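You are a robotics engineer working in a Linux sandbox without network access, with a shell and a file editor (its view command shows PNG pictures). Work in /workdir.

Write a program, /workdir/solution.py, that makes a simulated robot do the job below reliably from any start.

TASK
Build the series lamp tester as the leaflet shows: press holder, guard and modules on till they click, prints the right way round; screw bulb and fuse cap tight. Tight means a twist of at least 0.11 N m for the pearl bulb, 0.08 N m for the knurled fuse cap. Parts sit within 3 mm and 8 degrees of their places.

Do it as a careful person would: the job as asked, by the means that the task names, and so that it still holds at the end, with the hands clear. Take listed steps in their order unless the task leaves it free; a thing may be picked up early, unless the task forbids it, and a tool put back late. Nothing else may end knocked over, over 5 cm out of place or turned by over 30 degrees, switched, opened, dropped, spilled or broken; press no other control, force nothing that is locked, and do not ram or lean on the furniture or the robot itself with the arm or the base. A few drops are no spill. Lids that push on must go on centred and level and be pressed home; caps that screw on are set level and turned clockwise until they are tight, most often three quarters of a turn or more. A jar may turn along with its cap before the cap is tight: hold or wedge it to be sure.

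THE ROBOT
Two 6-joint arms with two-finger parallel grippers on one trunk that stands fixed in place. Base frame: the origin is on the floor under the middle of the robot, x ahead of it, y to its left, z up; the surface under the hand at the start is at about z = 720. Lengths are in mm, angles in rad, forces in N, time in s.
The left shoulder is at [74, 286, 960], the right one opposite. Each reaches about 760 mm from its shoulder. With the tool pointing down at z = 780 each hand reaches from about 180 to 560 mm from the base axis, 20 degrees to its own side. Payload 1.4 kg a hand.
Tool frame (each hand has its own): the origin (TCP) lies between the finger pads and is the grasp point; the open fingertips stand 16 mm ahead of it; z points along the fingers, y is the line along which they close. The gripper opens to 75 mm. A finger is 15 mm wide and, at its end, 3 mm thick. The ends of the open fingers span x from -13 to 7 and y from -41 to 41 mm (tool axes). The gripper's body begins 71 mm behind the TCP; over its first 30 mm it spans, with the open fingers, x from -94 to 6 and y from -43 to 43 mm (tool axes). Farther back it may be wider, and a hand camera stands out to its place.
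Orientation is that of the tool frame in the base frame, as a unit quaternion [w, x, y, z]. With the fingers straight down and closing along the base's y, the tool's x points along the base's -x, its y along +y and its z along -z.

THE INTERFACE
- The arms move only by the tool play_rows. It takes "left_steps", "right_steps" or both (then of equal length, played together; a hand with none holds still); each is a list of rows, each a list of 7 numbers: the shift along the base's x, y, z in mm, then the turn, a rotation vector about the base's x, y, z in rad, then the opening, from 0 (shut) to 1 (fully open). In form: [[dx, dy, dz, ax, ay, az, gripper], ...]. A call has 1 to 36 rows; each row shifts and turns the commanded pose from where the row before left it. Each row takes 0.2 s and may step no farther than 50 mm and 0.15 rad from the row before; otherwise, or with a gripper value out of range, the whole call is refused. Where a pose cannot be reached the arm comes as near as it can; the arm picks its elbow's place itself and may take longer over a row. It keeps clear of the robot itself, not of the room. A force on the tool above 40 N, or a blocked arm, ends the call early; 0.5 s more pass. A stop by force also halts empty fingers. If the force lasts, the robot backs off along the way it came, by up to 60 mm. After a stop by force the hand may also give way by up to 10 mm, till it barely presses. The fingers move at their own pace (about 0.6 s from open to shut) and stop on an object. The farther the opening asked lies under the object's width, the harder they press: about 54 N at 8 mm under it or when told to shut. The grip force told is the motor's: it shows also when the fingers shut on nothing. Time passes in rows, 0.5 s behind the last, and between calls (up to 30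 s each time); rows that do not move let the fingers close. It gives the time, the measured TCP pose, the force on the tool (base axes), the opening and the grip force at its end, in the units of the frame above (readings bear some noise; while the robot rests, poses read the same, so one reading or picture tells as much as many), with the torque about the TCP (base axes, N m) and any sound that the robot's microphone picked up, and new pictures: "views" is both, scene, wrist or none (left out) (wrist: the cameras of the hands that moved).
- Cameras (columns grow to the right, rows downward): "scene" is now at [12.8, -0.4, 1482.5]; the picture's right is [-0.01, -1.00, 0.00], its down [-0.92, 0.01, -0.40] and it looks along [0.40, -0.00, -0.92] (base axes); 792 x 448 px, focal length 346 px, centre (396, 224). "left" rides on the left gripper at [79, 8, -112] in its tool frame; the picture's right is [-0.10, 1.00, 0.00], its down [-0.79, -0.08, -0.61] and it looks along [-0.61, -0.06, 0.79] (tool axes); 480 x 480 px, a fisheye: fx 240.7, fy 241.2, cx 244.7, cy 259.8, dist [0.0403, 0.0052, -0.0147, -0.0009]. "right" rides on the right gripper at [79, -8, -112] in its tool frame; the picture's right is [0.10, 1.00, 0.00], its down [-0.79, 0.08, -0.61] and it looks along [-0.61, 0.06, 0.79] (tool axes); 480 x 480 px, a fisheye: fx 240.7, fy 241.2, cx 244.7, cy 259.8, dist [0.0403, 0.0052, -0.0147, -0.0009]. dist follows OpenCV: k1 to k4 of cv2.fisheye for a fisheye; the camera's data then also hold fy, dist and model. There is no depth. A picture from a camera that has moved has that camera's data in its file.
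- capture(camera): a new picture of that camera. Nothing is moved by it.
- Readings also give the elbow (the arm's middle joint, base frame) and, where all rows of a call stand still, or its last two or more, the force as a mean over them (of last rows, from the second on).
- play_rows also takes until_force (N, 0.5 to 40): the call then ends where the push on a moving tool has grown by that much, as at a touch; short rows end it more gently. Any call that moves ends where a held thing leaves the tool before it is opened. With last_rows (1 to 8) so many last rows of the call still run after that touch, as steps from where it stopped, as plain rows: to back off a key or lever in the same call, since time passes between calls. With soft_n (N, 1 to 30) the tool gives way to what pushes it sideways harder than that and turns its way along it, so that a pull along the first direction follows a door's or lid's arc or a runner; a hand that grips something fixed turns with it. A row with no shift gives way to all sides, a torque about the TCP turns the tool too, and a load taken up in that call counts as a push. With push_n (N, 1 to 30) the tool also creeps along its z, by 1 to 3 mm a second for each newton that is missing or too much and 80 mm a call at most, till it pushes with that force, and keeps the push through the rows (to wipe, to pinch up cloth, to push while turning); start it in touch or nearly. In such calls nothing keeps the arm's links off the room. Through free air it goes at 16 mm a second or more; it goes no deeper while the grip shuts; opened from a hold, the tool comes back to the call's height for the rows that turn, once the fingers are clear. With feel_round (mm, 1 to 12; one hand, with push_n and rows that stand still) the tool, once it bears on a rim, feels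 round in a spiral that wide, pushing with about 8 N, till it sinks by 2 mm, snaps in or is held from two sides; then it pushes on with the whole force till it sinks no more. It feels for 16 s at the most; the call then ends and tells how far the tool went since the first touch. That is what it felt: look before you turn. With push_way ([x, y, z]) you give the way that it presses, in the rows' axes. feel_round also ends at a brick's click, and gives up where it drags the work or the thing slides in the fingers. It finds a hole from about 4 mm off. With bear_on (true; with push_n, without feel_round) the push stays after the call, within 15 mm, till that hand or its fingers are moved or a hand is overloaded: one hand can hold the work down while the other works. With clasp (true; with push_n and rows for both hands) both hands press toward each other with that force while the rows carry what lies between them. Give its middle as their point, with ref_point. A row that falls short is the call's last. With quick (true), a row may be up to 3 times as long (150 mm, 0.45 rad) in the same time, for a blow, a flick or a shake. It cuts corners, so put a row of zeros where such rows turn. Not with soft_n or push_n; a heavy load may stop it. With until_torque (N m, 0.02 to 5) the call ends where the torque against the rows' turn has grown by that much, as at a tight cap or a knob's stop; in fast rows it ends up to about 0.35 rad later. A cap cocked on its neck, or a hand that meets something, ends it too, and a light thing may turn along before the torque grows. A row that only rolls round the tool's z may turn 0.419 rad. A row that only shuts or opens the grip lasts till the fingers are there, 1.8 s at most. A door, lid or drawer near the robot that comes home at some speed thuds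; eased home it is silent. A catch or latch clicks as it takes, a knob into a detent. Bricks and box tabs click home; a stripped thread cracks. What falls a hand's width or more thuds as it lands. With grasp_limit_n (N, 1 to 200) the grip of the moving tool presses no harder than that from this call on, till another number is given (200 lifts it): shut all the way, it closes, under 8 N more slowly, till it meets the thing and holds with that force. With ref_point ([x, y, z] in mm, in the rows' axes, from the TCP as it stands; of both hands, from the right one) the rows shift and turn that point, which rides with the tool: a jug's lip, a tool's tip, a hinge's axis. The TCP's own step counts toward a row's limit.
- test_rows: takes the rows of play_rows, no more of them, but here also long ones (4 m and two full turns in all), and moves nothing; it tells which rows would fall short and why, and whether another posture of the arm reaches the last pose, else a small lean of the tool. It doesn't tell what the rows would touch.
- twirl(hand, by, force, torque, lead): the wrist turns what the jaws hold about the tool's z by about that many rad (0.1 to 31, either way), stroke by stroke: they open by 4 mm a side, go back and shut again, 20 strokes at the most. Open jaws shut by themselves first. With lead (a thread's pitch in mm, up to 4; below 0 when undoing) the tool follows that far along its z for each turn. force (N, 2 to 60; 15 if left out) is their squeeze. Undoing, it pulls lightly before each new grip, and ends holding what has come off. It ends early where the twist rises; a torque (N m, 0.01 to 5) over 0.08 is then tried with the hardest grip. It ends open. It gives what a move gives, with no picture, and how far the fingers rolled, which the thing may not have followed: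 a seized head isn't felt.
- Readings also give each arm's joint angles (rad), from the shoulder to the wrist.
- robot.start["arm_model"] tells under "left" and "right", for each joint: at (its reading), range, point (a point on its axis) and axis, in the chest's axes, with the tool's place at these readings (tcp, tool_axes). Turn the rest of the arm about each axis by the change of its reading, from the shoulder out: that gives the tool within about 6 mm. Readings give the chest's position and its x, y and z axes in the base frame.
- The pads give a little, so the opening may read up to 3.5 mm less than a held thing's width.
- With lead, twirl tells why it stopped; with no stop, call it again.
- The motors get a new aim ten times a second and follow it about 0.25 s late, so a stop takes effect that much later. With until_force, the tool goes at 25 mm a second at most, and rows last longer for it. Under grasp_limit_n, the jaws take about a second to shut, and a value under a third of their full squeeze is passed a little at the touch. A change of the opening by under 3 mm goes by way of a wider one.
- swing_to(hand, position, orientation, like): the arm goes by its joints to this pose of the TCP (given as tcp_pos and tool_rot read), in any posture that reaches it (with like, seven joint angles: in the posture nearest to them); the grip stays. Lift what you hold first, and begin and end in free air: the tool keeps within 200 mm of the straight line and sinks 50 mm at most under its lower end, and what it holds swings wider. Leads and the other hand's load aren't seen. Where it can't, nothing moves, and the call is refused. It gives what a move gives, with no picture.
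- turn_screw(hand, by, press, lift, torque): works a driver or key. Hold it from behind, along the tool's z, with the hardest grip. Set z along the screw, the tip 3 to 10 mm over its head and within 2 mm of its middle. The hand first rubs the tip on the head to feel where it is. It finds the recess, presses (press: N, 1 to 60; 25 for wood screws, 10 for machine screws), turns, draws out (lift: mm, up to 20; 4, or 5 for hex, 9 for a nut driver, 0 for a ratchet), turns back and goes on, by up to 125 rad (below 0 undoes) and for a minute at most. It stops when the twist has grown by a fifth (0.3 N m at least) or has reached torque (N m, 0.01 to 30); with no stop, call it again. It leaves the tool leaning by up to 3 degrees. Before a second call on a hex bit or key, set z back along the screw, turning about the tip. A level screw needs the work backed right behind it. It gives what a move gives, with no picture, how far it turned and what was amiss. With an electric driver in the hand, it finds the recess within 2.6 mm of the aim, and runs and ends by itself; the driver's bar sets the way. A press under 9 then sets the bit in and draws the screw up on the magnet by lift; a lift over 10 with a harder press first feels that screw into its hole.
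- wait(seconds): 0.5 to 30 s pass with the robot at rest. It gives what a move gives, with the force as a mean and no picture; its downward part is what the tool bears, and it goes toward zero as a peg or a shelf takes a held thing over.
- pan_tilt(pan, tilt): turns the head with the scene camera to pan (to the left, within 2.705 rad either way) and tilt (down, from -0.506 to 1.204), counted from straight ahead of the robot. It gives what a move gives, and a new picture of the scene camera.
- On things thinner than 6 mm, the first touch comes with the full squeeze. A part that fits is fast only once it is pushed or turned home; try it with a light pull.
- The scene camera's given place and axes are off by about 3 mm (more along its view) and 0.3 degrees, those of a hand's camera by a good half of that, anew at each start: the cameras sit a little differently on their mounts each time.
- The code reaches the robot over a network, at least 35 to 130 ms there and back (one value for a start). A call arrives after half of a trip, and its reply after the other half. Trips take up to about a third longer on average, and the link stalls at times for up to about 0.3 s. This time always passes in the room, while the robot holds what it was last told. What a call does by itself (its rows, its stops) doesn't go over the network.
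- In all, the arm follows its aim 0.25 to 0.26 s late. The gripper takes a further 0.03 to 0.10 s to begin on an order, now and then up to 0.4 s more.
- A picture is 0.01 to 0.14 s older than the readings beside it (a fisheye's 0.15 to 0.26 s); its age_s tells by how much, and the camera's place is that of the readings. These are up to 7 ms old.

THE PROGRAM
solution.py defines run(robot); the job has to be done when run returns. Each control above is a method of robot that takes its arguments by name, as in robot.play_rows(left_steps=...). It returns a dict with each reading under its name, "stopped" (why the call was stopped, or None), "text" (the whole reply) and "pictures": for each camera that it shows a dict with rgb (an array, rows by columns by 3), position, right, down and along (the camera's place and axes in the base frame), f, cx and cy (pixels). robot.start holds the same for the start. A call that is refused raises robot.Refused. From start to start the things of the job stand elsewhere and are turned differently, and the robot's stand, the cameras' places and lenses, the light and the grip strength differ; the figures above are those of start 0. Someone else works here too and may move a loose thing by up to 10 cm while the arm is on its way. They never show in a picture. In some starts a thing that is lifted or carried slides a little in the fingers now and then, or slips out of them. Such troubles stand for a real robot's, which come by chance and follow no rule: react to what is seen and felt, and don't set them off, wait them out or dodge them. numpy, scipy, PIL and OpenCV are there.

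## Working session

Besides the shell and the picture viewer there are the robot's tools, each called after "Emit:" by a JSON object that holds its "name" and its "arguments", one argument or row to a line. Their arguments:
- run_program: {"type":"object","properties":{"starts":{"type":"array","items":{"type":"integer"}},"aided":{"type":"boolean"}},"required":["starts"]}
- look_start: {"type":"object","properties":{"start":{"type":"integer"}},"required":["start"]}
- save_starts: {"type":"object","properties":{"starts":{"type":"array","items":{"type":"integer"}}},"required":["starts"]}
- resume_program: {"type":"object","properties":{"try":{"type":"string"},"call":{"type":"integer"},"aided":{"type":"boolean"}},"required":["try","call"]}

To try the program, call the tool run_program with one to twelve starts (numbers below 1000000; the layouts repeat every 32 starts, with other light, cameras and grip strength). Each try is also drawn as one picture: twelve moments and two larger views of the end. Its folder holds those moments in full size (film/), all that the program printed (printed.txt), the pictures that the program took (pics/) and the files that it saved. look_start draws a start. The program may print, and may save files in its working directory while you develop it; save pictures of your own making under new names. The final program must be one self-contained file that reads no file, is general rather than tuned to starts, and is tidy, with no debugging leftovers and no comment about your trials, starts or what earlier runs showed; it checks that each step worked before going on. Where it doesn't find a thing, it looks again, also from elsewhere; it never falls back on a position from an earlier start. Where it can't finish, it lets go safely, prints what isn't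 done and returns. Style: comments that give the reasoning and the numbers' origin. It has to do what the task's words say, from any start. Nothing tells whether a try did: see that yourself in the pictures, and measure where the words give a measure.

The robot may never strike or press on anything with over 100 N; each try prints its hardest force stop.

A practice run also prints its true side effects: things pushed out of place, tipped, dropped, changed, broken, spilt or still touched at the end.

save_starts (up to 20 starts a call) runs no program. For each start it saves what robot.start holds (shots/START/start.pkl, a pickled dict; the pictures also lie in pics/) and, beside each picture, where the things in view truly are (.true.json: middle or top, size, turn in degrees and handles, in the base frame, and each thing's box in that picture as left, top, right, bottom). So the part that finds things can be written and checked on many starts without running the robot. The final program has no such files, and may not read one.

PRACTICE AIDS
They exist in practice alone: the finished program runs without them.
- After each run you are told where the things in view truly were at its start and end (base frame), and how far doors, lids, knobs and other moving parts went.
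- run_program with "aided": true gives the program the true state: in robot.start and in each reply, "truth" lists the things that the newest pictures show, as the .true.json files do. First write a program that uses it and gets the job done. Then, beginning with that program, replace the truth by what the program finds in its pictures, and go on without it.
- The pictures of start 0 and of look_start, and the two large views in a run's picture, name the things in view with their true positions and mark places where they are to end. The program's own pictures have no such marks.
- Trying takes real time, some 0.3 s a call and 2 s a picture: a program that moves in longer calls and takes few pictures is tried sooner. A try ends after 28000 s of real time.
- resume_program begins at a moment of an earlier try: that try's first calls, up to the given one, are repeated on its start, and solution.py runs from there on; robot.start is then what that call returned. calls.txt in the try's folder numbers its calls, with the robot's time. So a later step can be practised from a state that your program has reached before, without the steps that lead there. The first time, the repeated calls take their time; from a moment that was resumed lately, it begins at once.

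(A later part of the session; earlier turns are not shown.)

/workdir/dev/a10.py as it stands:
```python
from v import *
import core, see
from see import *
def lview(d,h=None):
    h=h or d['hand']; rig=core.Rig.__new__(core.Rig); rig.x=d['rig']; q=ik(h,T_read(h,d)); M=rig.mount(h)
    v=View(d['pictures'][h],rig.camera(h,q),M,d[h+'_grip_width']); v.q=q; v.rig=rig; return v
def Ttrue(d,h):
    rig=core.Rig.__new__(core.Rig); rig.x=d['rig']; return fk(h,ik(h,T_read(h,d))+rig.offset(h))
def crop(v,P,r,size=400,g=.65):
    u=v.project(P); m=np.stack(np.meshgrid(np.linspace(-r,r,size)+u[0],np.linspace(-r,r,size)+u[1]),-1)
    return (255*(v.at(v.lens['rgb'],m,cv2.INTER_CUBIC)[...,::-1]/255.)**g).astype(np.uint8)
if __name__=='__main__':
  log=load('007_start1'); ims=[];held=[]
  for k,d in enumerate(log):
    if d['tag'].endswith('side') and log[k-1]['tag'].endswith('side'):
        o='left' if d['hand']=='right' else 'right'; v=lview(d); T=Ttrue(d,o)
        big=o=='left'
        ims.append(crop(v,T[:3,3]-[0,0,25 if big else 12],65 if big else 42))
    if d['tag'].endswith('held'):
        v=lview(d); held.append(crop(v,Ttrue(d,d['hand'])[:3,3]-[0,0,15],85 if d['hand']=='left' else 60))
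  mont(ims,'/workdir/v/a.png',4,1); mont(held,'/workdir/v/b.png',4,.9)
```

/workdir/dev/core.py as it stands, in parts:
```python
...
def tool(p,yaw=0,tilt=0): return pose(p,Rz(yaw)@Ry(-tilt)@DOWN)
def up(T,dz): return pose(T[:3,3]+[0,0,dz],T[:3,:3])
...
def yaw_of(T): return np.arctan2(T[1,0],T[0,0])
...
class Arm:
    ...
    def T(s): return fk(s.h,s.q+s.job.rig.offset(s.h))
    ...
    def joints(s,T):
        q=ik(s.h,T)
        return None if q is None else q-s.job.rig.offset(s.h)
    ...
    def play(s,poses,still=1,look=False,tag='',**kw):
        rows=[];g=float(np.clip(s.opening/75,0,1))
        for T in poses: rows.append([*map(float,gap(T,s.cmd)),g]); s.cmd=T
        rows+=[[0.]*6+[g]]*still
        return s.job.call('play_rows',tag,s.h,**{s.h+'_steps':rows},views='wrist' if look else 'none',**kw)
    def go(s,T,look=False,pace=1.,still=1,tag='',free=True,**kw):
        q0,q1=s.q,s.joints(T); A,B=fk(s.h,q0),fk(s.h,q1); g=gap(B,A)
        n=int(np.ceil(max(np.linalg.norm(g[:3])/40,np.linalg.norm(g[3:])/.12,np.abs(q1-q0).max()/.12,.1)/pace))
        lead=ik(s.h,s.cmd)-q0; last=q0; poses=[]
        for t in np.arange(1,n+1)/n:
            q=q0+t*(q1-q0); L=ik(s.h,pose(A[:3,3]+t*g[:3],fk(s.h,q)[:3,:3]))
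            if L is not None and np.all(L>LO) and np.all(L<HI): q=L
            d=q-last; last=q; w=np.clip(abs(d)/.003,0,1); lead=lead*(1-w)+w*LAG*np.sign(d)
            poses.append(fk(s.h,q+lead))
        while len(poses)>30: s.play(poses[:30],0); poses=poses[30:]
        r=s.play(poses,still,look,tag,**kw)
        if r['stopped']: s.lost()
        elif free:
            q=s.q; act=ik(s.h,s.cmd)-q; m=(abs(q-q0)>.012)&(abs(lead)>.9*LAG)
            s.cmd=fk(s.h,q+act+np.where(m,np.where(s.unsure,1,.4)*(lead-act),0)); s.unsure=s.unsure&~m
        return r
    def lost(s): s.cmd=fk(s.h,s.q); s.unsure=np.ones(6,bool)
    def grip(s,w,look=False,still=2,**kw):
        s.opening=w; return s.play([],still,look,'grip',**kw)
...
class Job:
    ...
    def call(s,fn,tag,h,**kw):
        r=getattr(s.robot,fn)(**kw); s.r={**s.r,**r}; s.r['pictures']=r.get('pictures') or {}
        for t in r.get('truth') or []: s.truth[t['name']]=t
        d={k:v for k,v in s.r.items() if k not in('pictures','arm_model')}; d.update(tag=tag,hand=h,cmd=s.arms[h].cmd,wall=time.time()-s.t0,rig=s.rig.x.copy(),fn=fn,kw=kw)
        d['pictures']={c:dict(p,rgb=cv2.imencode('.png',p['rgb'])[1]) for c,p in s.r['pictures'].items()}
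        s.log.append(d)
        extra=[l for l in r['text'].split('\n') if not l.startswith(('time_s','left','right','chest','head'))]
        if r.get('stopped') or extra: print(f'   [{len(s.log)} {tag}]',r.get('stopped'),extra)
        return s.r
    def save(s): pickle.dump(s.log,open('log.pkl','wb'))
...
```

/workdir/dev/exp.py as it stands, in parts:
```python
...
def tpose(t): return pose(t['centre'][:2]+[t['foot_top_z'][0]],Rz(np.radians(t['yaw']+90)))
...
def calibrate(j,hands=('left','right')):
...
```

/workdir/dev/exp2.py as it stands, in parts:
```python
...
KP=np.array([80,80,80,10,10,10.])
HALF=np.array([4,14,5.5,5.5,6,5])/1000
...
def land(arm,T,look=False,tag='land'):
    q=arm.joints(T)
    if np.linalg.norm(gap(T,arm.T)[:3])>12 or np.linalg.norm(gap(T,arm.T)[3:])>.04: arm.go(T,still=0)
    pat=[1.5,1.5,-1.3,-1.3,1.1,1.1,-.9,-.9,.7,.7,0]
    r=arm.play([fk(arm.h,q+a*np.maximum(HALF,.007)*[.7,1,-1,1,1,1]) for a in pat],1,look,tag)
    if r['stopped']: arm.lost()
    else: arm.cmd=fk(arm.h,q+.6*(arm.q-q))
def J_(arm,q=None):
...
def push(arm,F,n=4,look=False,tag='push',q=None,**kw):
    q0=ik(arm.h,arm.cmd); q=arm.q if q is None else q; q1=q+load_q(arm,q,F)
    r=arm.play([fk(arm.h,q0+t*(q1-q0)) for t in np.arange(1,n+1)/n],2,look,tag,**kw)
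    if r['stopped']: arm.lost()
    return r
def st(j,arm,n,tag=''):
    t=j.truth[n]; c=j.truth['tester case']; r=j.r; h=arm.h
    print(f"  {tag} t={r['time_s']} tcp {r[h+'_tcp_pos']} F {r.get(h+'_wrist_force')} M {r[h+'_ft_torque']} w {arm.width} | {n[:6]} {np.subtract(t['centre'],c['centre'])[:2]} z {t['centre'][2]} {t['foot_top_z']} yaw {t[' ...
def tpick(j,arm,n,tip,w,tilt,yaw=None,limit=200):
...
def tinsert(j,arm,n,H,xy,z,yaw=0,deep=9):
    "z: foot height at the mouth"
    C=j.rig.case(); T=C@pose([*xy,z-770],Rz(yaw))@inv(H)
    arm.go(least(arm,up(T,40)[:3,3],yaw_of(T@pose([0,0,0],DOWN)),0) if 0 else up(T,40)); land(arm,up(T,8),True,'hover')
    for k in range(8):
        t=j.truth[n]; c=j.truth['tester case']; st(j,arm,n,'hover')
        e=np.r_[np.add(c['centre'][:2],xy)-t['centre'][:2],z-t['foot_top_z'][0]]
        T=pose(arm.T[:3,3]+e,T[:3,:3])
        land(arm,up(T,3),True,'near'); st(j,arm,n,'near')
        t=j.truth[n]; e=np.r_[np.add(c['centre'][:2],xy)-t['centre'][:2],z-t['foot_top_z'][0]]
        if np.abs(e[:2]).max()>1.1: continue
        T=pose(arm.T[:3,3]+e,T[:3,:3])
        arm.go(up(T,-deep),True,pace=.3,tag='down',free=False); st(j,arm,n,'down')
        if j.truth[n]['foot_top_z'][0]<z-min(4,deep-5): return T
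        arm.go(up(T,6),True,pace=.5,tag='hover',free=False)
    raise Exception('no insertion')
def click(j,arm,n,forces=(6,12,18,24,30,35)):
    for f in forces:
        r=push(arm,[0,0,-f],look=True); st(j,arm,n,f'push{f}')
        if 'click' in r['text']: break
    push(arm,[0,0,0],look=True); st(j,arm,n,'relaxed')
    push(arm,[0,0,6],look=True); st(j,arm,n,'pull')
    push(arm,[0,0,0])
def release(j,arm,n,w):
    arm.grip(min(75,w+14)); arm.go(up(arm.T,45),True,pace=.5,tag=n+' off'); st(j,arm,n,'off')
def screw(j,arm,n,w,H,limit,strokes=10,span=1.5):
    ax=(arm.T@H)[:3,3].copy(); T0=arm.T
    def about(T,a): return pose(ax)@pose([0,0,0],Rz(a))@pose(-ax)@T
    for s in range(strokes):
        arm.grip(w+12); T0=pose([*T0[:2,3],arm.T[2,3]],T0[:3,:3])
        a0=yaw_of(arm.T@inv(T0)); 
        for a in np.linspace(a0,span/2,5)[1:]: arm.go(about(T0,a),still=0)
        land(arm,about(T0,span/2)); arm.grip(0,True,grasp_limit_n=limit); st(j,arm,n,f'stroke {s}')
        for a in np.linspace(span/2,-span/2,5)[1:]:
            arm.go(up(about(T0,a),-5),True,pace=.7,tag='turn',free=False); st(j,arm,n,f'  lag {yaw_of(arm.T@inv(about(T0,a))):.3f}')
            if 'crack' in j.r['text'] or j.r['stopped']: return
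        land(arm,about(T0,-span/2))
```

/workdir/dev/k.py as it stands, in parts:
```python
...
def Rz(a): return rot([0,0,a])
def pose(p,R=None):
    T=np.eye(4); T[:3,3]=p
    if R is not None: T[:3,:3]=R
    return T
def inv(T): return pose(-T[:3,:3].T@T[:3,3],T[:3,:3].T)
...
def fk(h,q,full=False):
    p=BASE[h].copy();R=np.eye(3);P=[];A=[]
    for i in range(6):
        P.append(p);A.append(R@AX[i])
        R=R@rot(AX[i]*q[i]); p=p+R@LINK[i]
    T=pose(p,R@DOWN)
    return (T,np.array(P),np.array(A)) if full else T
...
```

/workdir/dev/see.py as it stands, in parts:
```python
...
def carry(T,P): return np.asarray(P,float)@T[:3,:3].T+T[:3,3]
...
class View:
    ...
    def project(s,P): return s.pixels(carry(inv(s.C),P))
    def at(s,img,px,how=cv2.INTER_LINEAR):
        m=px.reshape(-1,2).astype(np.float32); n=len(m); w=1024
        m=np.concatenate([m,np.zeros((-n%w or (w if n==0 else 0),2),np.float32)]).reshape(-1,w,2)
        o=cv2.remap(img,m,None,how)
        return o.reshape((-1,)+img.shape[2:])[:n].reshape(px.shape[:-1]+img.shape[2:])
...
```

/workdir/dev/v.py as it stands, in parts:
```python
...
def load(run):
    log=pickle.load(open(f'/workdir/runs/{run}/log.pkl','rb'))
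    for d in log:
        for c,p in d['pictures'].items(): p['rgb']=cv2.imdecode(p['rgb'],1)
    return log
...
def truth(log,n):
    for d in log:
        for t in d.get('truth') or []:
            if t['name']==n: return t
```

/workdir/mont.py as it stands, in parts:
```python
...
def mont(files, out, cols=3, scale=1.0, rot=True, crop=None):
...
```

```bash
cd /workdir && f(){ grep -v "None \['stops so far: 1'\]" $1 | sed -e 's/ case \[.*//' | cut -c1-170; }; f runs/011_start1/printed.txt | head -26; echo; f runs/011_start2/printed.txt | head -38; echo;  f runs/011_start3/printed.txt | grep -n -e heard -e stopp -e stroke -e push -e ' t=.*pearl' | grep -v lag | head -30; echo; f runs/011_start5/printed.txt | grep -v lag | head -40
```

```text
case 1.0 263 [-8.1 -1.6  1.1] [0.4 1.8 0.8]
case 1.0 276 [ 3.2 -1.3  0.8] [0.1 0.2 0. ]
voltmeter 0.92 201 [ 3.2  0.2 -1.5] [-0.1  0.2 -0.2]
 at [-1.4  0.5  0.1] [ 0.   0.3 -0.2]
 width 48.8
  hover t=21.8 tcp [489.6, -124.5, 817.4] F [0.7, 0.3, -0.8] M [0.0, -0.05, -0.01] w 48.8 | voltme [ 27. -23.] z 795.0 [778.0, 812.0] yaw -90.0 tilt 1
  near t=24.8 tcp [492.2, -124.3, 812.4] F [-1.0, 0.0, -1.0] M [0.04, 0.02, -0.01] w 48.8 | voltme [ 29. -23.] z 790.0 [773.0, 807.0] yaw -90.0 tilt 0
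  down t=26.1 tcp [493.0, -123.9, 804.3] F [-0.8, -0.6, 2.1] M [-0.05, 0.1, 0.01] w 48.8 | voltme [ 30. -22.] z 782.0 [765.0, 799.0] yaw -90.0 tilt 0
   [16 push] None ['heard: snap']
  push6 t=29.1 tcp [492.4, -123.9, 787.0] F [-0.2, 0.9, 6.2] M [0.03, -0.21, -0.03] w 48.8 | voltme [ 30. -22.] z 765.0 [748.0, 782.0] yaw -90.0 tilt 0
  push12 t=30.9 tcp [491.8, -124.5, 786.0] F [0.7, 0.0, 11.4] M [0.02, -0.05, 0.01] w 48.8 | voltme [ 30. -22.] z 765.0 [748.0, 782.0] yaw -90.0 tilt 0
  push18 t=32.8 tcp [491.5, -125.1, 785.2] F [-2.3, 0.1, 15.9] M [-0.01, -0.02, 0.02] w 48.8 | voltme [ 30. -22.] z 765.0 [748.0, 782.0] yaw -90.0 tilt 0
  push24 t=34.6 tcp [489.6, -126.1, 783.4] F [-1.2, 0.5, 22.5] M [-0.15, -0.01, -0.03] w 48.8 | voltme [ 30. -22.] z 765.0 [748.0, 782.0] yaw -90.0 tilt 0
  push30 t=36.5 tcp [487.3, -126.9, 779.9] F [-0.6, 0.6, 28.2] M [-0.09, -0.05, 0.0] w 48.8 | voltme [ 30. -22.] z 765.0 [748.0, 782.0] yaw -90.0 tilt 0
   [21 push] stopped in row 6 (right hand): the arm was blocked; the commanded pose is now the measured one ['stops so far: 1', 'stopped in row 6 (right hand): the arm wa
  push35 t=38.4 tcp [492.4, -124.0, 786.6] F [-0.9, -0.2, 5.0] M [-0.06, -0.16, -0.05] w 48.8 | voltme [ 30. -22.] z 765.0 [748.0, 782.0] yaw -90.0 tilt 0
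  relaxed t=40.2 tcp [492.6, -123.9, 787.0] F [-0.3, -0.2, 3.4] M [0.0, -0.07, -0.01] w 48.8 | voltme [ 30. -22.] z 765.0 [748.0, 782.0] yaw -90.0 tilt 0
  pull t=42.0 tcp [493.1, -123.6, 787.7] F [-0.9, 0.1, -1.8] M [0.02, -0.13, 0.01] w 48.8 | voltme [ 30. -22.] z 765.0 [748.0, 782.0] yaw -90.0 tilt 0
  off t=46.6 tcp [484.3, -127.7, 821.6] F [-1.1, -0.4, -1.2] M [0.04, 0.0, 0.01] w 64.0 | voltme [ 30. -22.] z 765.0 [748.0, 782.0] yaw -90.0 tilt 0
Traceback (most recent call last):
  File "solution.py", line 5, in run
    try: work(j)

case 1.0 187 [-7.3  1.1 -2. ] [-1.4  4.8  0.4]
case 1.0 243 [-2.2 -0.8  3.2] [ 0.2  0.7 -0.3]
lamp holder 0.88 187 [ 1.1 -7.6 -6.3] [ 0.1 -0.3  0. ]
 at [-1.3  0.5 -1.1] [-0.1  0.  -0.3]
 at [ 0.1 -0.5  0.2] [-0.2  0.   0. ]
 width 38.7
  hover t=27.7 tcp [472.2, 125.7, 827.5] F [-1.6, 1.5, -1.5] M [0.0, -0.03, -0.03] w 38.7 | lamp h [10. 71.] z 805.0 [775.0, 835.0] yaw -70.0 tilt 2
  near t=30.7 tcp [474.5, 124.4, 824.2] F [-1.2, 1.0, -0.7] M [0.02, -0.01, -0.01] w 38.7 | lamp h [13. 70.] z 802.0 [772.0, 832.0] yaw -70.0 tilt 1
  hover t=30.7 tcp [474.5, 124.4, 824.2] F [-1.2, 1.0, -0.7] M [0.02, -0.01, -0.01] w 38.7 | lamp h [13. 70.] z 802.0 [772.0, 832.0] yaw -70.0 tilt 1
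  near t=33.7 tcp [473.7, 122.1, 824.6] F [-0.2, 0.4, -2.8] M [0.02, -0.05, -0.01] w 38.7 | lamp h [12. 68.] z 802.0 [772.0, 832.0] yaw -70.0 tilt 1
  down t=34.9 tcp [475.4, 121.3, 820.3] F [0.5, -0.6, 3.8] M [-0.03, -0.03, 0.01] w 38.7 | lamp h [14. 67.] z 798.0 [769.0, 828.0] yaw -70.0 tilt 0
  hover t=35.9 tcp [472.9, 123.5, 827.4] F [2.4, -0.6, -1.4] M [0.04, 0.0, 0.03] w 38.7 | lamp h [11. 69.] z 804.0 [774.0, 835.0] yaw -70.0 tilt 2
  near t=39.0 tcp [474.5, 122.4, 827.2] F [-1.0, -0.9, -0.8] M [0.01, 0.03, 0.0] w 38.7 | lamp h [13. 68.] z 805.0 [775.0, 835.0] yaw -71.0 tilt 1
  down t=40.2 tcp [473.2, 122.5, 814.1] F [0.4, 0.3, 0.0] M [0.02, 0.03, -0.01] w 38.7 | lamp h [12. 68.] z 792.0 [762.0, 822.0] yaw -70.0 tilt 1
  push6 t=42.9 tcp [473.3, 123.3, 804.3] F [1.0, -0.7, 2.5] M [-0.01, -0.02, -0.02] w 38.7 | lamp h [12. 68.] z 782.0 [753.0, 812.0] yaw -70.0 tilt 1
   [23 push] None ['heard: snap']
  push12 t=44.7 tcp [472.9, 123.5, 802.5] F [1.1, -1.6, 10.6] M [0.02, -0.05, 0.1] w 38.7 | lamp h [12. 68.] z 781.0 [752.0, 810.0] yaw -70.0 tilt 0
  push18 t=46.5 tcp [472.6, 124.0, 802.0] F [0.1, -1.0, 17.0] M [0.11, -0.08, 0.12] w 38.7 | lamp h [12. 68.] z 781.0 [752.0, 810.0] yaw -70.0 tilt 0
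  push24 t=48.4 tcp [472.0, 125.0, 801.5] F [-0.1, -0.2, 21.6] M [0.11, -0.17, 0.14] w 38.7 | lamp h [12. 68.] z 781.0 [752.0, 810.0] yaw -70.0 tilt 0
  push30 t=50.2 tcp [469.5, 126.1, 799.0] F [-1.2, -0.9, 26.7] M [0.13, -0.25, 0.08] w 38.7 | lamp h [12. 68.] z 781.0 [752.0, 810.0] yaw -70.0 tilt 0
  push35 t=52.0 tcp [467.7, 127.1, 794.7] F [-0.9, -1.6, 31.1] M [0.03, -0.3, 0.17] w 38.5 | lamp h [12. 68.] z 781.0 [752.0, 810.0] yaw -70.0 tilt 0
  relaxed t=53.8 tcp [473.3, 123.1, 802.2] F [-0.2, -1.0, 1.3] M [0.16, -0.14, 0.11] w 38.5 | lamp h [12. 68.] z 781.0 [752.0, 810.0] yaw -70.0 tilt 0
  pull t=55.6 tcp [473.8, 122.5, 802.7] F [0.1, -0.5, -7.0] M [0.18, -0.06, 0.1] w 38.5 | lamp h [12. 68.] z 781.0 [752.0, 810.0] yaw -70.0 tilt 0
  off t=60.0 tcp [475.6, 122.5, 851.5] F [-0.3, 0.6, -1.9] M [-0.01, -0.04, 0.0] w 53.9 | lamp h [12. 68.] z 781.0 [752.0, 810.0] yaw -70.0 tilt 0
pearl bulb 0.85 98 [-4.6  2.5 -2.7] [-0.1  0.   0. ]
 at [-1.1 -0.4  0.6] [ 0.1  0.6 -0.1]
 width 42.9
  hover t=76.1 tcp [473.0, 125.7, 870.1] F [1.5, -0.9, -0.5] M [0.01, 0.03, 0.0] w 42.9 | pearl  [15. 67.] z 854.0 [816.0, 891.0] yaw -175.0 tilt 1
  near t=79.1 tcp [469.7, 126.8, 866.5] F [0.4, 0.9, -0.8] M [0.0, 0.0, 0.01] w 42.9 | pearl  [12. 69.] z 850.0 [812.0, 887.0] yaw -175.0 tilt 1
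  down t=80.3 tcp [469.8, 126.2, 856.5] F [0.3, -0.6, 0.2] M [0.02, 0.03, -0.03] w 42.9 | pearl  [12. 69.] z 840.0 [803.0, 878.0] yaw -175.0 tilt 1
   t=82.2 tcp [469.2, 126.7, 851.0] F [-0.4, 0.2, 1.0] M [-0.04, -0.03, -0.01] w 42.9 | pearl  [12. 69.] z 835.0 [797.0, 872.0] yaw -175.0 tilt 1
   t=83.9 tcp [469.2, 125.9, 848.5] F [1.7, 0.4, 4.0] M [-0.06, 0.02, -0.02] w 42.9 | pearl  [12. 68.] z 832.0 [795.0, 869.0] yaw -175.0 tilt 0
  off t=88.3 tcp [470.9, 126.3, 896.1] F [-0.4, -0.4, -0.4] M [-0.02, -0.02, -0.01] w 57.7 | pearl  [12. 68.] z 832.0 [795.0, 869.0] yaw -175.0 tilt 0
bulb guard 0.88 205 [ 4.3 -8.  -3.3] [ 0.4 -0.5  0. ]
 at [ 0.3  0.  -0.2] [-0.2  0.1  0. ]
 width 52.1
  hover t=104.1 tcp [470.7, 126.3, 945.2] F [-1.6, 0.2, -0.8] M [0.0, 0.0, -0.03] w 52.1 | bulb g [11. 71.] z 916.0 [865.0, 967.0] yaw -70.0 tilt 1
  near t=107.1 tcp [472.6, 124.5, 937.1] F [0.9, 0.0, 0.2] M [0.04, 0.0, 0.01] w 52.1 | bulb g [13. 69.] z 908.0 [857.0, 959.0] yaw -70.0 tilt 1

10:   [18 push] None ['heard: snap']
11:  push6 t=34.6 tcp [474.6, 68.0, 803.8] F [1.2, 1.2, 3.3] M [-0.28, -0.02, -0.05] w 38.3 | lamp h [12. 68.] z 781.0 [752.0, 810.0] yaw -74.0 tilt 0
12:  push12 t=36.5 tcp [473.8, 68.2, 802.6] F [2.3, -2.1, 11.2] M [0.27, 0.22, 0.06] w 38.3 | lamp h [12. 68.] z 781.0 [752.0, 810.0] yaw -74.0 tilt 0
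13:  push18 t=38.3 tcp [473.3, 68.9, 801.6] F [-0.1, -1.3, 16.2] M [0.26, 0.06, 0.14] w 38.3 | lamp h [12. 68.] z 781.0 [752.0, 810.0] yaw -74.0 tilt 0
14:  push24 t=40.1 tcp [471.5, 70.0, 799.5] F [0.1, -1.9, 21.1] M [0.23, 0.1, 0.09] w 38.3 | lamp h [12. 68.] z 781.0 [752.0, 810.0] yaw -74.0 tilt 0
15:  push30 t=41.9 tcp [469.5, 70.9, 796.9] F [0.7, -2.4, 28.2] M [0.49, 0.13, 0.13] w 38.3 | lamp h [12. 68.] z 781.0 [752.0, 810.0] yaw -74.0 tilt 0
16:   [23 push] stopped in row 6 (left hand): the arm was blocked; the commanded pose is now the measured one ['stops so far: 1', 'stopped in row 6 (left hand): the arm was 
17:  push35 t=44.2 tcp [474.1, 68.1, 802.5] F [0.0, -2.2, 6.8] M [0.19, -0.05, 0.09] w 38.5 | lamp h [12. 68.] z 781.0 [752.0, 810.0] yaw -74.0 tilt 0
24:  hover t=70.2 tcp [471.3, 67.6, 868.4] F [0.3, -0.6, 0.4] M [0.0, 0.02, -0.01] w 42.9 | pearl  [14. 66.] z 853.0 [815.0, 891.0] yaw 132.0 tilt 1
25:  near t=73.2 tcp [468.2, 70.6, 864.5] F [-1.7, 0.7, -1.0] M [0.01, -0.03, -0.02] w 42.9 | pearl  [10. 68.] z 849.0 [811.0, 887.0] yaw 132.0 tilt 2
26:  hover t=73.2 tcp [468.2, 70.6, 864.5] F [-1.7, 0.7, -1.0] M [0.01, -0.03, -0.02] w 42.9 | pearl  [10. 68.] z 849.0 [811.0, 887.0] yaw 132.0 tilt 2
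27:  near t=76.2 tcp [471.3, 68.5, 866.4] F [-1.2, 0.8, -1.6] M [-0.01, 0.0, 0.01] w 42.9 | pearl  [14. 66.] z 851.0 [813.0, 889.0] yaw 131.0 tilt 1
28:  hover t=76.2 tcp [471.3, 68.5, 866.4] F [-1.2, 0.8, -1.6] M [-0.01, 0.0, 0.01] w 42.9 | pearl  [14. 66.] z 851.0 [813.0, 889.0] yaw 131.0 tilt 1
29:  near t=79.3 tcp [468.4, 70.6, 864.4] F [-0.2, 0.8, -0.5] M [-0.05, 0.02, 0.0] w 42.9 | pearl  [10. 68.] z 849.0 [811.0, 887.0] yaw 131.0 tilt 1
30:  hover t=79.3 tcp [468.4, 70.6, 864.4] F [-0.2, 0.8, -0.5] M [-0.05, 0.02, 0.0] w 42.9 | pearl  [10. 68.] z 849.0 [811.0, 887.0] yaw 131.0 tilt 1
31:  near t=82.3 tcp [471.5, 69.5, 867.2] F [2.7, 0.3, 0.8] M [0.01, 0.05, 0.02] w 42.9 | pearl  [14. 67.] z 852.0 [814.0, 890.0] yaw 131.0 tilt 1
32:  hover t=82.3 tcp [471.5, 69.5, 867.2] F [2.7, 0.3, 0.8] M [0.01, 0.05, 0.02] w 42.9 | pearl  [14. 67.] z 852.0 [814.0, 890.0] yaw 131.0 tilt 1
33:  near t=85.3 tcp [469.6, 70.9, 864.3] F [0.2, -1.0, -0.3] M [-0.01, -0.03, -0.03] w 42.9 | pearl  [12. 68.] z 849.0 [811.0, 887.0] yaw 132.0 tilt 1
34:  down t=86.3 tcp [470.5, 70.3, 856.7] F [0.7, 0.1, 0.6] M [0.04, 0.01, 0.01] w 42.9 | pearl  [13. 67.] z 842.0 [804.0, 879.0] yaw 131.0 tilt 1
35:   t=88.2 tcp [468.2, 71.3, 853.6] F [0.5, -0.1, 2.0] M [0.01, 0.0, -0.02] w 42.9 | pearl  [11. 69.] z 839.0 [801.0, 877.0] yaw 131.0 tilt 1
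36:   t=90.0 tcp [468.3, 71.7, 851.4] F [0.2, -0.2, -0.2] M [-0.02, 0.0, 0.03] w 42.9 | pearl  [11. 68.] z 837.0 [799.0, 875.0] yaw 131.0 tilt 1
37:  stroke 0 t=101.9 tcp [472.4, 65.9, 851.9] F [1.0, -1.4, 0.1] M [0.02, 0.02, 0.04] w 43.0 | pearl  [12. 68.] z 832.0 [795.0, 869.0] yaw 131.0 tilt 0
42:  stroke 1 t=124.0 tcp [473.4, 66.9, 851.4] F [0.9, -0.4, -0.3] M [0.02, 0.03, 0.02] w 43.0 | pearl  [12. 68.] z 831.0 [794.0, 868.0] yaw 45.0 tilt 0
47:  stroke 2 t=146.6 tcp [471.2, 65.7, 850.6] F [-1.1, 1.1, 1.1] M [-0.02, 0.02, 0.0] w 42.9 | pearl  [12. 68.] z 830.0 [793.0, 868.0] yaw -40.0 tilt 0
52:  stroke 3 t=168.7 tcp [471.8, 66.6, 848.7] F [-0.7, -0.8, 0.3] M [-0.03, -0.01, -0.04] w 43.1 | pearl  [12. 68.] z 830.0 [793.0, 867.0] yaw -125.0 tilt 0
57:  stroke 4 t=190.8 tcp [473.0, 67.0, 848.4] F [2.7, -1.4, 0.4] M [0.0, -0.01, 0.0] w 43.2 | pearl  [12. 68.] z 829.0 [792.0, 866.0] yaw 149.0 tilt 0
62:  stroke 5 t=212.9 tcp [471.3, 65.7, 846.7] F [0.0, 0.3, -0.2] M [0.0, 0.03, -0.05] w 43.4 | pearl  [12. 68.] z 828.0 [791.0, 865.0] yaw 63.0 tilt 0
67:  stroke 6 t=234.6 tcp [472.1, 66.2, 844.5] F [0.7, -1.0, -0.2] M [0.09, 0.02, 0.03] w 43.7 | pearl  [12. 68.] z 827.0 [790.0, 864.0] yaw -23.0 tilt 0
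72:  off t=247.5 tcp [467.9, 76.2, 889.4] F [0.0, 0.1, -1.2] M [0.0, -0.02, -0.01] w 57.3 | pearl  [12. 68.] z 826.0 [789.0, 863.0] yaw -108.0 tilt 0

case 1.0 257 [ -5.5 -14.8  -2.6] [-2.8  3.  -1.7]
case 1.0 271 [ 2.2 -3.3  2. ] [-0.3  0.1 -0.1]
beige fuse 0.76 41 [-10.1  -2.   -0.6] [ 0. -0.  0.]
 at [-0.6 -1.3 -0.5] [-0.   0.1 -0.2]
 width 4.9
  hover t=22.5 tcp [494.8, -147.9, 819.9] F [-1.3, -1.3, -1.1] M [-0.02, -0.06, 0.03] w 4.9 | beige  [ 39. -89.] z 801.0 [785.0, 817.0] yaw -89.0 tilt 1
  near t=25.6 tcp [490.0, -148.4, 816.6] F [-1.2, 0.0, -0.3] M [0.0, -0.01, 0.0] w 4.9 | beige  [ 34. -89.] z 798.0 [782.0, 814.0] yaw -89.0 tilt 0
  down t=26.8 tcp [490.6, -147.4, 814.6] F [1.4, -0.1, 7.7] M [0.05, -0.03, 0.03] w 4.9 | beige  [ 35. -88.] z 796.0 [780.0, 812.0] yaw -89.0 tilt 0
  hover t=27.8 tcp [486.4, -148.1, 820.3] F [0.9, 1.1, 0.0] M [-0.01, 0.02, 0.02] w 4.9 | beige  [ 31. -90.] z 801.0 [785.0, 817.0] yaw -90.0 tilt 1
  near t=30.8 tcp [489.1, -146.1, 820.0] F [-1.0, -0.2, -0.7] M [-0.02, 0.0, 0.0] w 4.9 | beige  [ 34. -86.] z 801.0 [785.0, 817.0] yaw -89.0 tilt 0
  hover t=30.8 tcp [489.1, -146.1, 820.0] F [-1.0, -0.2, -0.7] M [-0.02, 0.0, 0.0] w 4.9 | beige  [ 34. -86.] z 801.0 [785.0, 817.0] yaw -89.0 tilt 0
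  near t=33.8 tcp [489.1, -146.4, 819.2] F [-0.9, -0.7, -0.2] M [0.03, 0.01, 0.02] w 4.9 | beige  [ 33. -86.] z 801.0 [785.0, 817.0] yaw -89.0 tilt 0
  hover t=33.8 tcp [489.1, -146.4, 819.2] F [-0.9, -0.7, -0.2] M [0.03, 0.01, 0.02] w 4.9 | beige  [ 33. -86.] z 801.0 [785.0, 817.0] yaw -89.0 tilt 0
  near t=36.8 tcp [488.2, -148.5, 817.0] F [-1.9, -0.6, -0.4] M [0.01, -0.02, 0.0] w 4.9 | beige  [ 32. -88.] z 798.0 [782.0, 814.0] yaw -89.0 tilt 0
  down t=38.0 tcp [488.4, -149.0, 804.5] F [-0.8, -0.2, 0.0] M [0.0, 0.01, -0.01] w 4.9 | beige  [ 32. -88.] z 786.0 [770.0, 802.0] yaw -89.0 tilt 0
   t=39.0 tcp [488.3, -148.8, 796.4] F [0.0, -0.2, 1.0] M [-0.02, 0.04, 0.04] w 4.9 | beige  [ 33. -88.] z 778.0 [762.0, 794.0] yaw -89.0 tilt 0
  off t=41.6 tcp [488.0, -149.0, 841.4] F [-0.2, 0.7, -0.4] M [0.01, -0.05, 0.07] w 20.1 | beige  [ 33. -88.] z 774.0 [758.0, 790.0] yaw -89.0 tilt 0
knurled fuse cap 0.74 72 [ 0.5 -2.3  0.3] [ 0. -0. -0.]
 at [-3.3 -1.   6.9] [-0.1  0.3 -0.1]
 at [-6.5  0.1  1.6] [-0.6  1.1  0.3]
 width 20.7
  hover t=59.0 tcp [490.9, -146.8, 818.9] F [-2.3, -1.8, -0.6] M [0.04, -0.02, -0.03] w 20.7 | knurle [ 31. -89.] z 809.0 [798.0, 820.0] yaw 43.0 tilt 0
  near t=62.0 tcp [493.2, -144.7, 812.9] F [2.3, 0.6, 0.1] M [0.02, 0.02, -0.01] w 20.7 | knurle [ 33. -88.] z 803.0 [792.0, 814.0] yaw 43.0 tilt 1
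  down t=63.0 tcp [495.6, -144.5, 805.4] F [0.7, 0.5, 1.5] M [0.03, 0.06, 0.01] w 21.0 | knurle [ 36. -87.] z 796.0 [785.0, 807.0] yaw 43.0 tilt 0
   t=64.8 tcp [492.0, -146.1, 798.8] F [-1.9, -0.5, 3.9] M [-0.09, -0.1, -0.01] w 20.9 | knurle [ 33. -88.] z 789.0 [779.0, 800.0] yaw 42.0 tilt 0
  stroke 0 t=76.7 tcp [493.4, -153.5, 798.5] F [0.1, 0.2, 0.3] M [0.0, 0.0, 0.02] w 21.4 | knurle [ 33. -88.] z 789.0 [779.0, 800.0] yaw 40.0 tilt 0
  stroke 1 t=98.5 tcp [493.7, -152.7, 798.9] F [0.2, 0.7, 1.1] M [-0.01, 0.03, 0.0] w 21.5 | knurle [ 33. -88.] z 789.0 [778.0, 800.0] yaw -44.0 tilt 0
  stroke 2 t=120.8 tcp [494.2, -152.6, 798.5] F [-1.6, -0.6, -0.8] M [-0.03, 0.0, 0.0] w 21.2 | knurle [ 33. -88.] z 789.0 [778.0, 799.0] yaw -127.0 tilt 0
  stroke 3 t=142.7 tcp [494.0, -152.3, 797.4] F [-1.5, 0.5, 0.1] M [-0.01, 0.0, 0.03] w 21.5 | knurle [ 33. -88.] z 788.0 [778.0, 799.0] yaw 145.0 tilt 0
  stroke 4 t=164.5 tcp [493.8, -153.0, 798.3] F [0.4, 0.4, 0.7] M [-0.07, 0.01, -0.01] w 21.4 | knurle [ 33. -88.] z 788.0 [777.0, 799.0] yaw 55.0 tilt 0
  stroke 5 t=186.7 tcp [493.4, -153.9, 796.4] F [1.2, 0.0, 1.1] M [0.02, 0.15, -0.02] w 21.1 | knurle [ 33. -88.] z 788.0 [777.0, 798.0] yaw -33.0 tilt 0
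  stroke 6 t=208.6 tcp [493.4, -153.6, 795.7] F [0.0, -0.1, -0.3] M [-0.05, -0.05, 0.01] w 21.1 | knurle [ 33. -88.] z 787.0 [776.0, 798.0] yaw -120.0 tilt 0
```

```bash
cd /workdir/dev
cat > a14.py <<'E'
from a10 import *
log=load('007_start1'); ims=[]
for k,d in enumerate(log):
    if d['tag'].endswith('side') and log[k-1]['tag'].endswith('side'):
        o='left' if d['hand']=='right' else 'right'; v=lview(d); T=Ttrue(d,o)
        print(k,d['tag'],o,carry(inv(T),v.C[:3,3]).round(0))
        if k in (0,) or len(ims)<1 or 'bulb' in d['tag'] and len(ims)<2:
            s=3; X,Zz=np.meshgrid(np.arange(-140,140,1/s),np.arange(-230,50,1/s))
            im=v.at(v.lens['rgb'],v.project(carry(T,np.stack([X,0*X,Zz],-1))),cv2.INTER_CUBIC)[...,::-1]
            im=(255*(im/255.)**.5).astype(np.uint8).copy()
            for a in range(-140,140,20): cv2.line(im,((a+140)*s,0),((a+140)*s,840),(0,255,255),1); cv2.putText(im,str(a),((a+140)*s,835),0,.4,(0,0,255))
            for a in range(-220,50,20): cv2.line(im,(0,(a+230)*s),(840,(a+230)*s),(0,255,255),1); cv2.putText(im,str(a),(0,(a+230)*s),0,.4,(0,0,255))
            ims.append(im)
mont(ims,'/workdir/v/a.png',2,1,rot=False)
E
python3 a14.py
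```

```text
15 voltmeter side right [ 17. 260.  37.]
35 switch module side right [ 18. 260.  38.]
55 outlet module side right [ 17. 258.  39.]
75 beige fuse side right [ 17. 260.  37.]
95 knurled fuse cap side right [ 21. 260.  38.]
115 lamp holder side left [  15. -257.   31.]
135 pearl bulb side left [  20. -255.   34.]
155 bulb guard side left [  19. -256.   35.]
```

View /workdir/v/a.png

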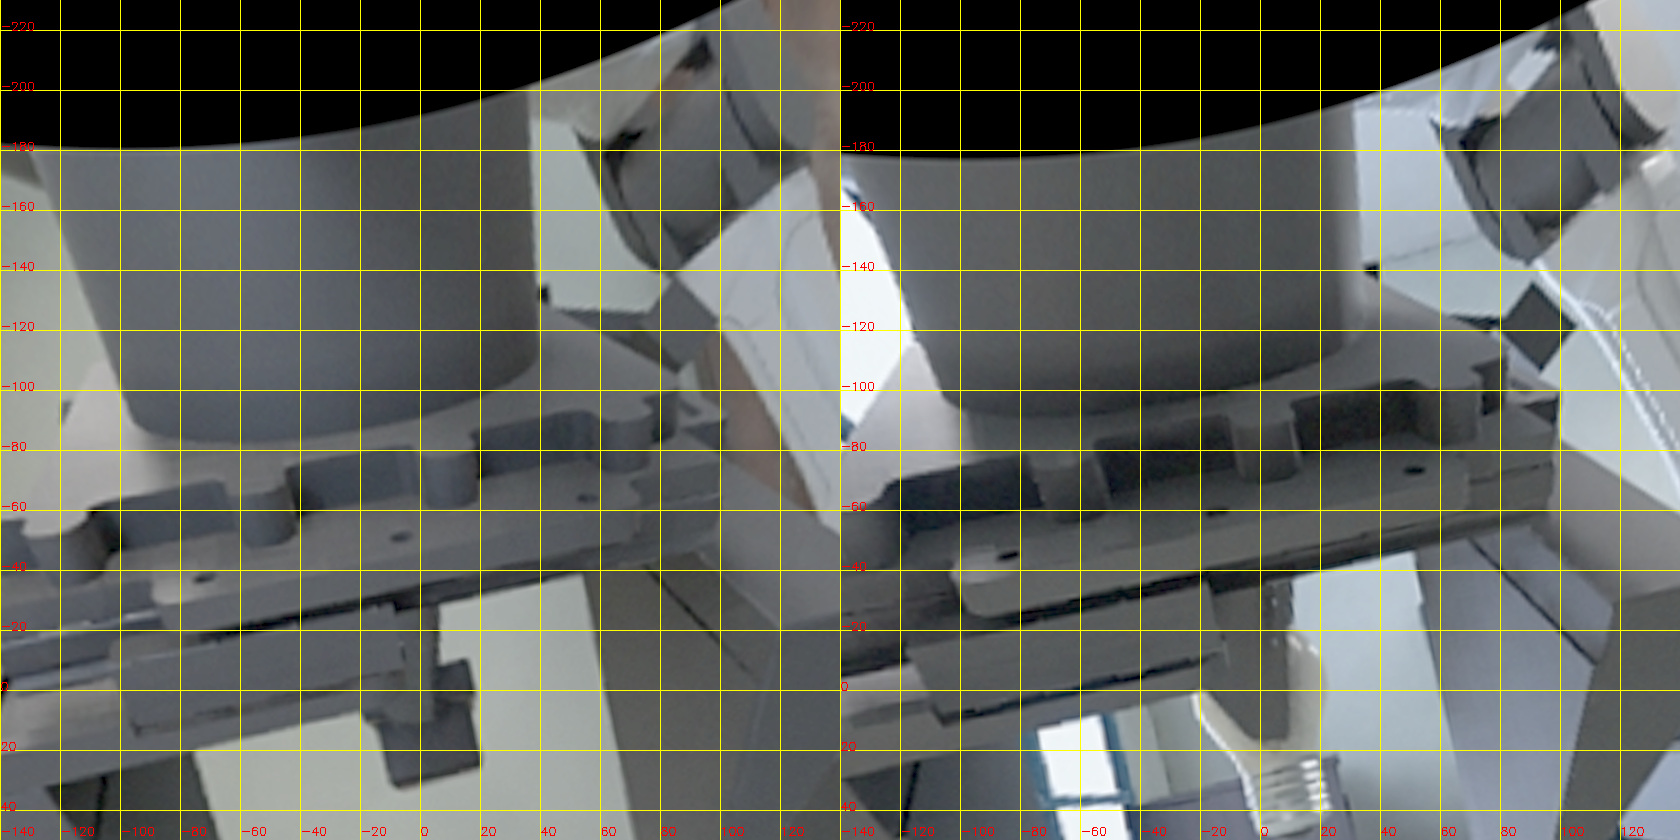

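```bash
cd /workdir/dev && python3 - <<'E'
s=open('exp2.py').read()
i=s.index('def screw')
s=s[:i]+'''def screw(j,arm,n,w,H,limit,strokes=24,span=1.6,steps=6):
    ax=(arm.T@H)[:3,3].copy(); T0=arm.T; h=arm.h
    def about(T,a): return pose(ax)@pose([0,0,0],Rz(a))@pose(-ax)@T
    def arc(a0,a1,dz=0,still=1,look=False,tag='arc',rate=.13):
        m=int(np.ceil(abs(a1-a0)/rate))+1; qs=np.array([arm.joints(up(about(T0,a),dz)) for a in np.linspace(a0,a1,m+1)])
        r=arm.play([fk(h,q+HALF*np.clip(d/.004,-1,1)) for q,d in zip(qs[1:],np.diff(qs,axis=0))],still,look,tag)
        if r['stopped']: arm.lost()
    a0=0; stalls=0
    for s in range(strokes):
        arm.grip(w+12,still=1); arc(a0,span/2); arm.grip(0,still=1,grasp_limit_n=limit); y0=j.truth[n]['yaw']
        A=np.linspace(span/2,-span/2,steps+1); out=[]
        for a,b in zip(A,A[1:]):
            arc(a,b,-2,3,b==A[-1],'turn'); out.append(f"{1000*yaw_of(arm.T@inv(about(T0,b))):.0f}/{j.r[h+'_ft_torque'][2]}")
        a0=A[-1]; dy=(y0-j.truth[n]['yaw'])%360
        t=j.truth[n]; print(f'stroke {s} limit {limit} grip {j.r[h+"_grip_force"]} turned {dy} z {t["foot_top_z"]} tcp {j.r[h+"_tcp_pos"]} case {j.truth["tester case"]["centre"][:2]} {j.truth["tester case"]["yaw"]}',*out)
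        T0=up(T0,-(3.6 if 'bulb' in n else 1.5)*dy/360)
        if dy<60:
            limit=limit*1.5
            if limit>90: break
'''
s=s.replace("if 'click' in r['text']: break","if 'snap' in r['text']: break")
s=s.replace("else: arm.cmd=fk(arm.h,q+.6*(arm.q-q))","else: arm.cmd=fk(arm.h,q+(1 if arm.unsure.any() else .5)*(arm.q-q)); arm.unsure[:]=False")
s=s.replace("if np.abs(e[:2]).max()>1.1: continue","if np.abs(e[:2]).max()>(2.1 if 'bulb' in n else 1.1): continue").replace("for k in range(8):","for k in range(14):")
open('exp2.py','w').write(s)
s=open('core.py').read()
s=s.replace("if not l.startswith(('time_s','left','right','chest','head'))","if not l.startswith(('time_s','left','right','chest','head','stops so far'))")
s=s.replace("/40,np.linalg.norm(g[3:])/.12","/30,np.linalg.norm(g[3:])/.10")
open('core.py','w').write(s)
E
cat > /workdir/solution.py <<'E'
import sys; sys.path.insert(0,'/workdir/dev')
from exp2 import *
def run(robot):
    j=Job(robot)
    try: work(j)
    finally: j.save()
def work(j):
    y=j.truth['tester case']['centre'][1]
    if y<0:
        calibrate(j,('left','right') if y==-100 else ('right',)); arm=j.arms['right']
        if y==-100:
            L=j.arms['left']; arm.go(tool([380,-130,870]))
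            L.go(tool([400,200,1000],-1.57,.3)); L.go(tool([400,30,1060],-1.57,1.1),True,tag='side')
            arm.go(tool([380,-130,870],1.57)); L.go(tool([400,30,1060],-1.57,1.1),True,tag='side')
            L.go(tool([400,200,1000],-1.57,.3)); L.go(tool([300,400,930]))
        n='beige fuse'; H=tpick(j,arm,n,22,6,.3,yaw=.3); T=tinsert(j,arm,n,H,(33,-88),780)
        arm.go(up(T,-18),True,pace=.3,free=False); st(j,arm,n); release(j,arm,n,6)
        n='knurled fuse cap'; H=tpick(j,arm,n,10,22,.3,yaw=.4); T=tinsert(j,arm,n,H,(33,-88),790,yaw=yaw_of(tpose(j.truth[n])),deep=8)
        push(arm,[0,0,-5],look=True); st(j,arm,n); push(arm,[0,0,0])
        screw(j,arm,n,22,H,8)
    else:
        calibrate(j,('left',)); arm=j.arms['left']
        n='lamp holder'; H=tpick(j,arm,n,42,40,.3,yaw=0); T=tinsert(j,arm,n,H,(12,68),770,yaw=yaw_of(tpose(j.truth[n])))
        arm.go(up(T,-17),pace=.3,free=False); click(j,arm,n); release(j,arm,n,40)
        n='pearl bulb'; H=tpick(j,arm,n,42,44,.3,yaw=-.4,limit=20); T=tinsert(j,arm,n,H,(12,68),810,yaw=yaw_of(tpose(j.truth[n])))
        arm.go(up(T,-16),True,pace=.3,free=False); st(j,arm,n)
        screw(j,arm,n,44,H,6)
    release(j,arm,n,44)
E
```

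```text
(no output)
```

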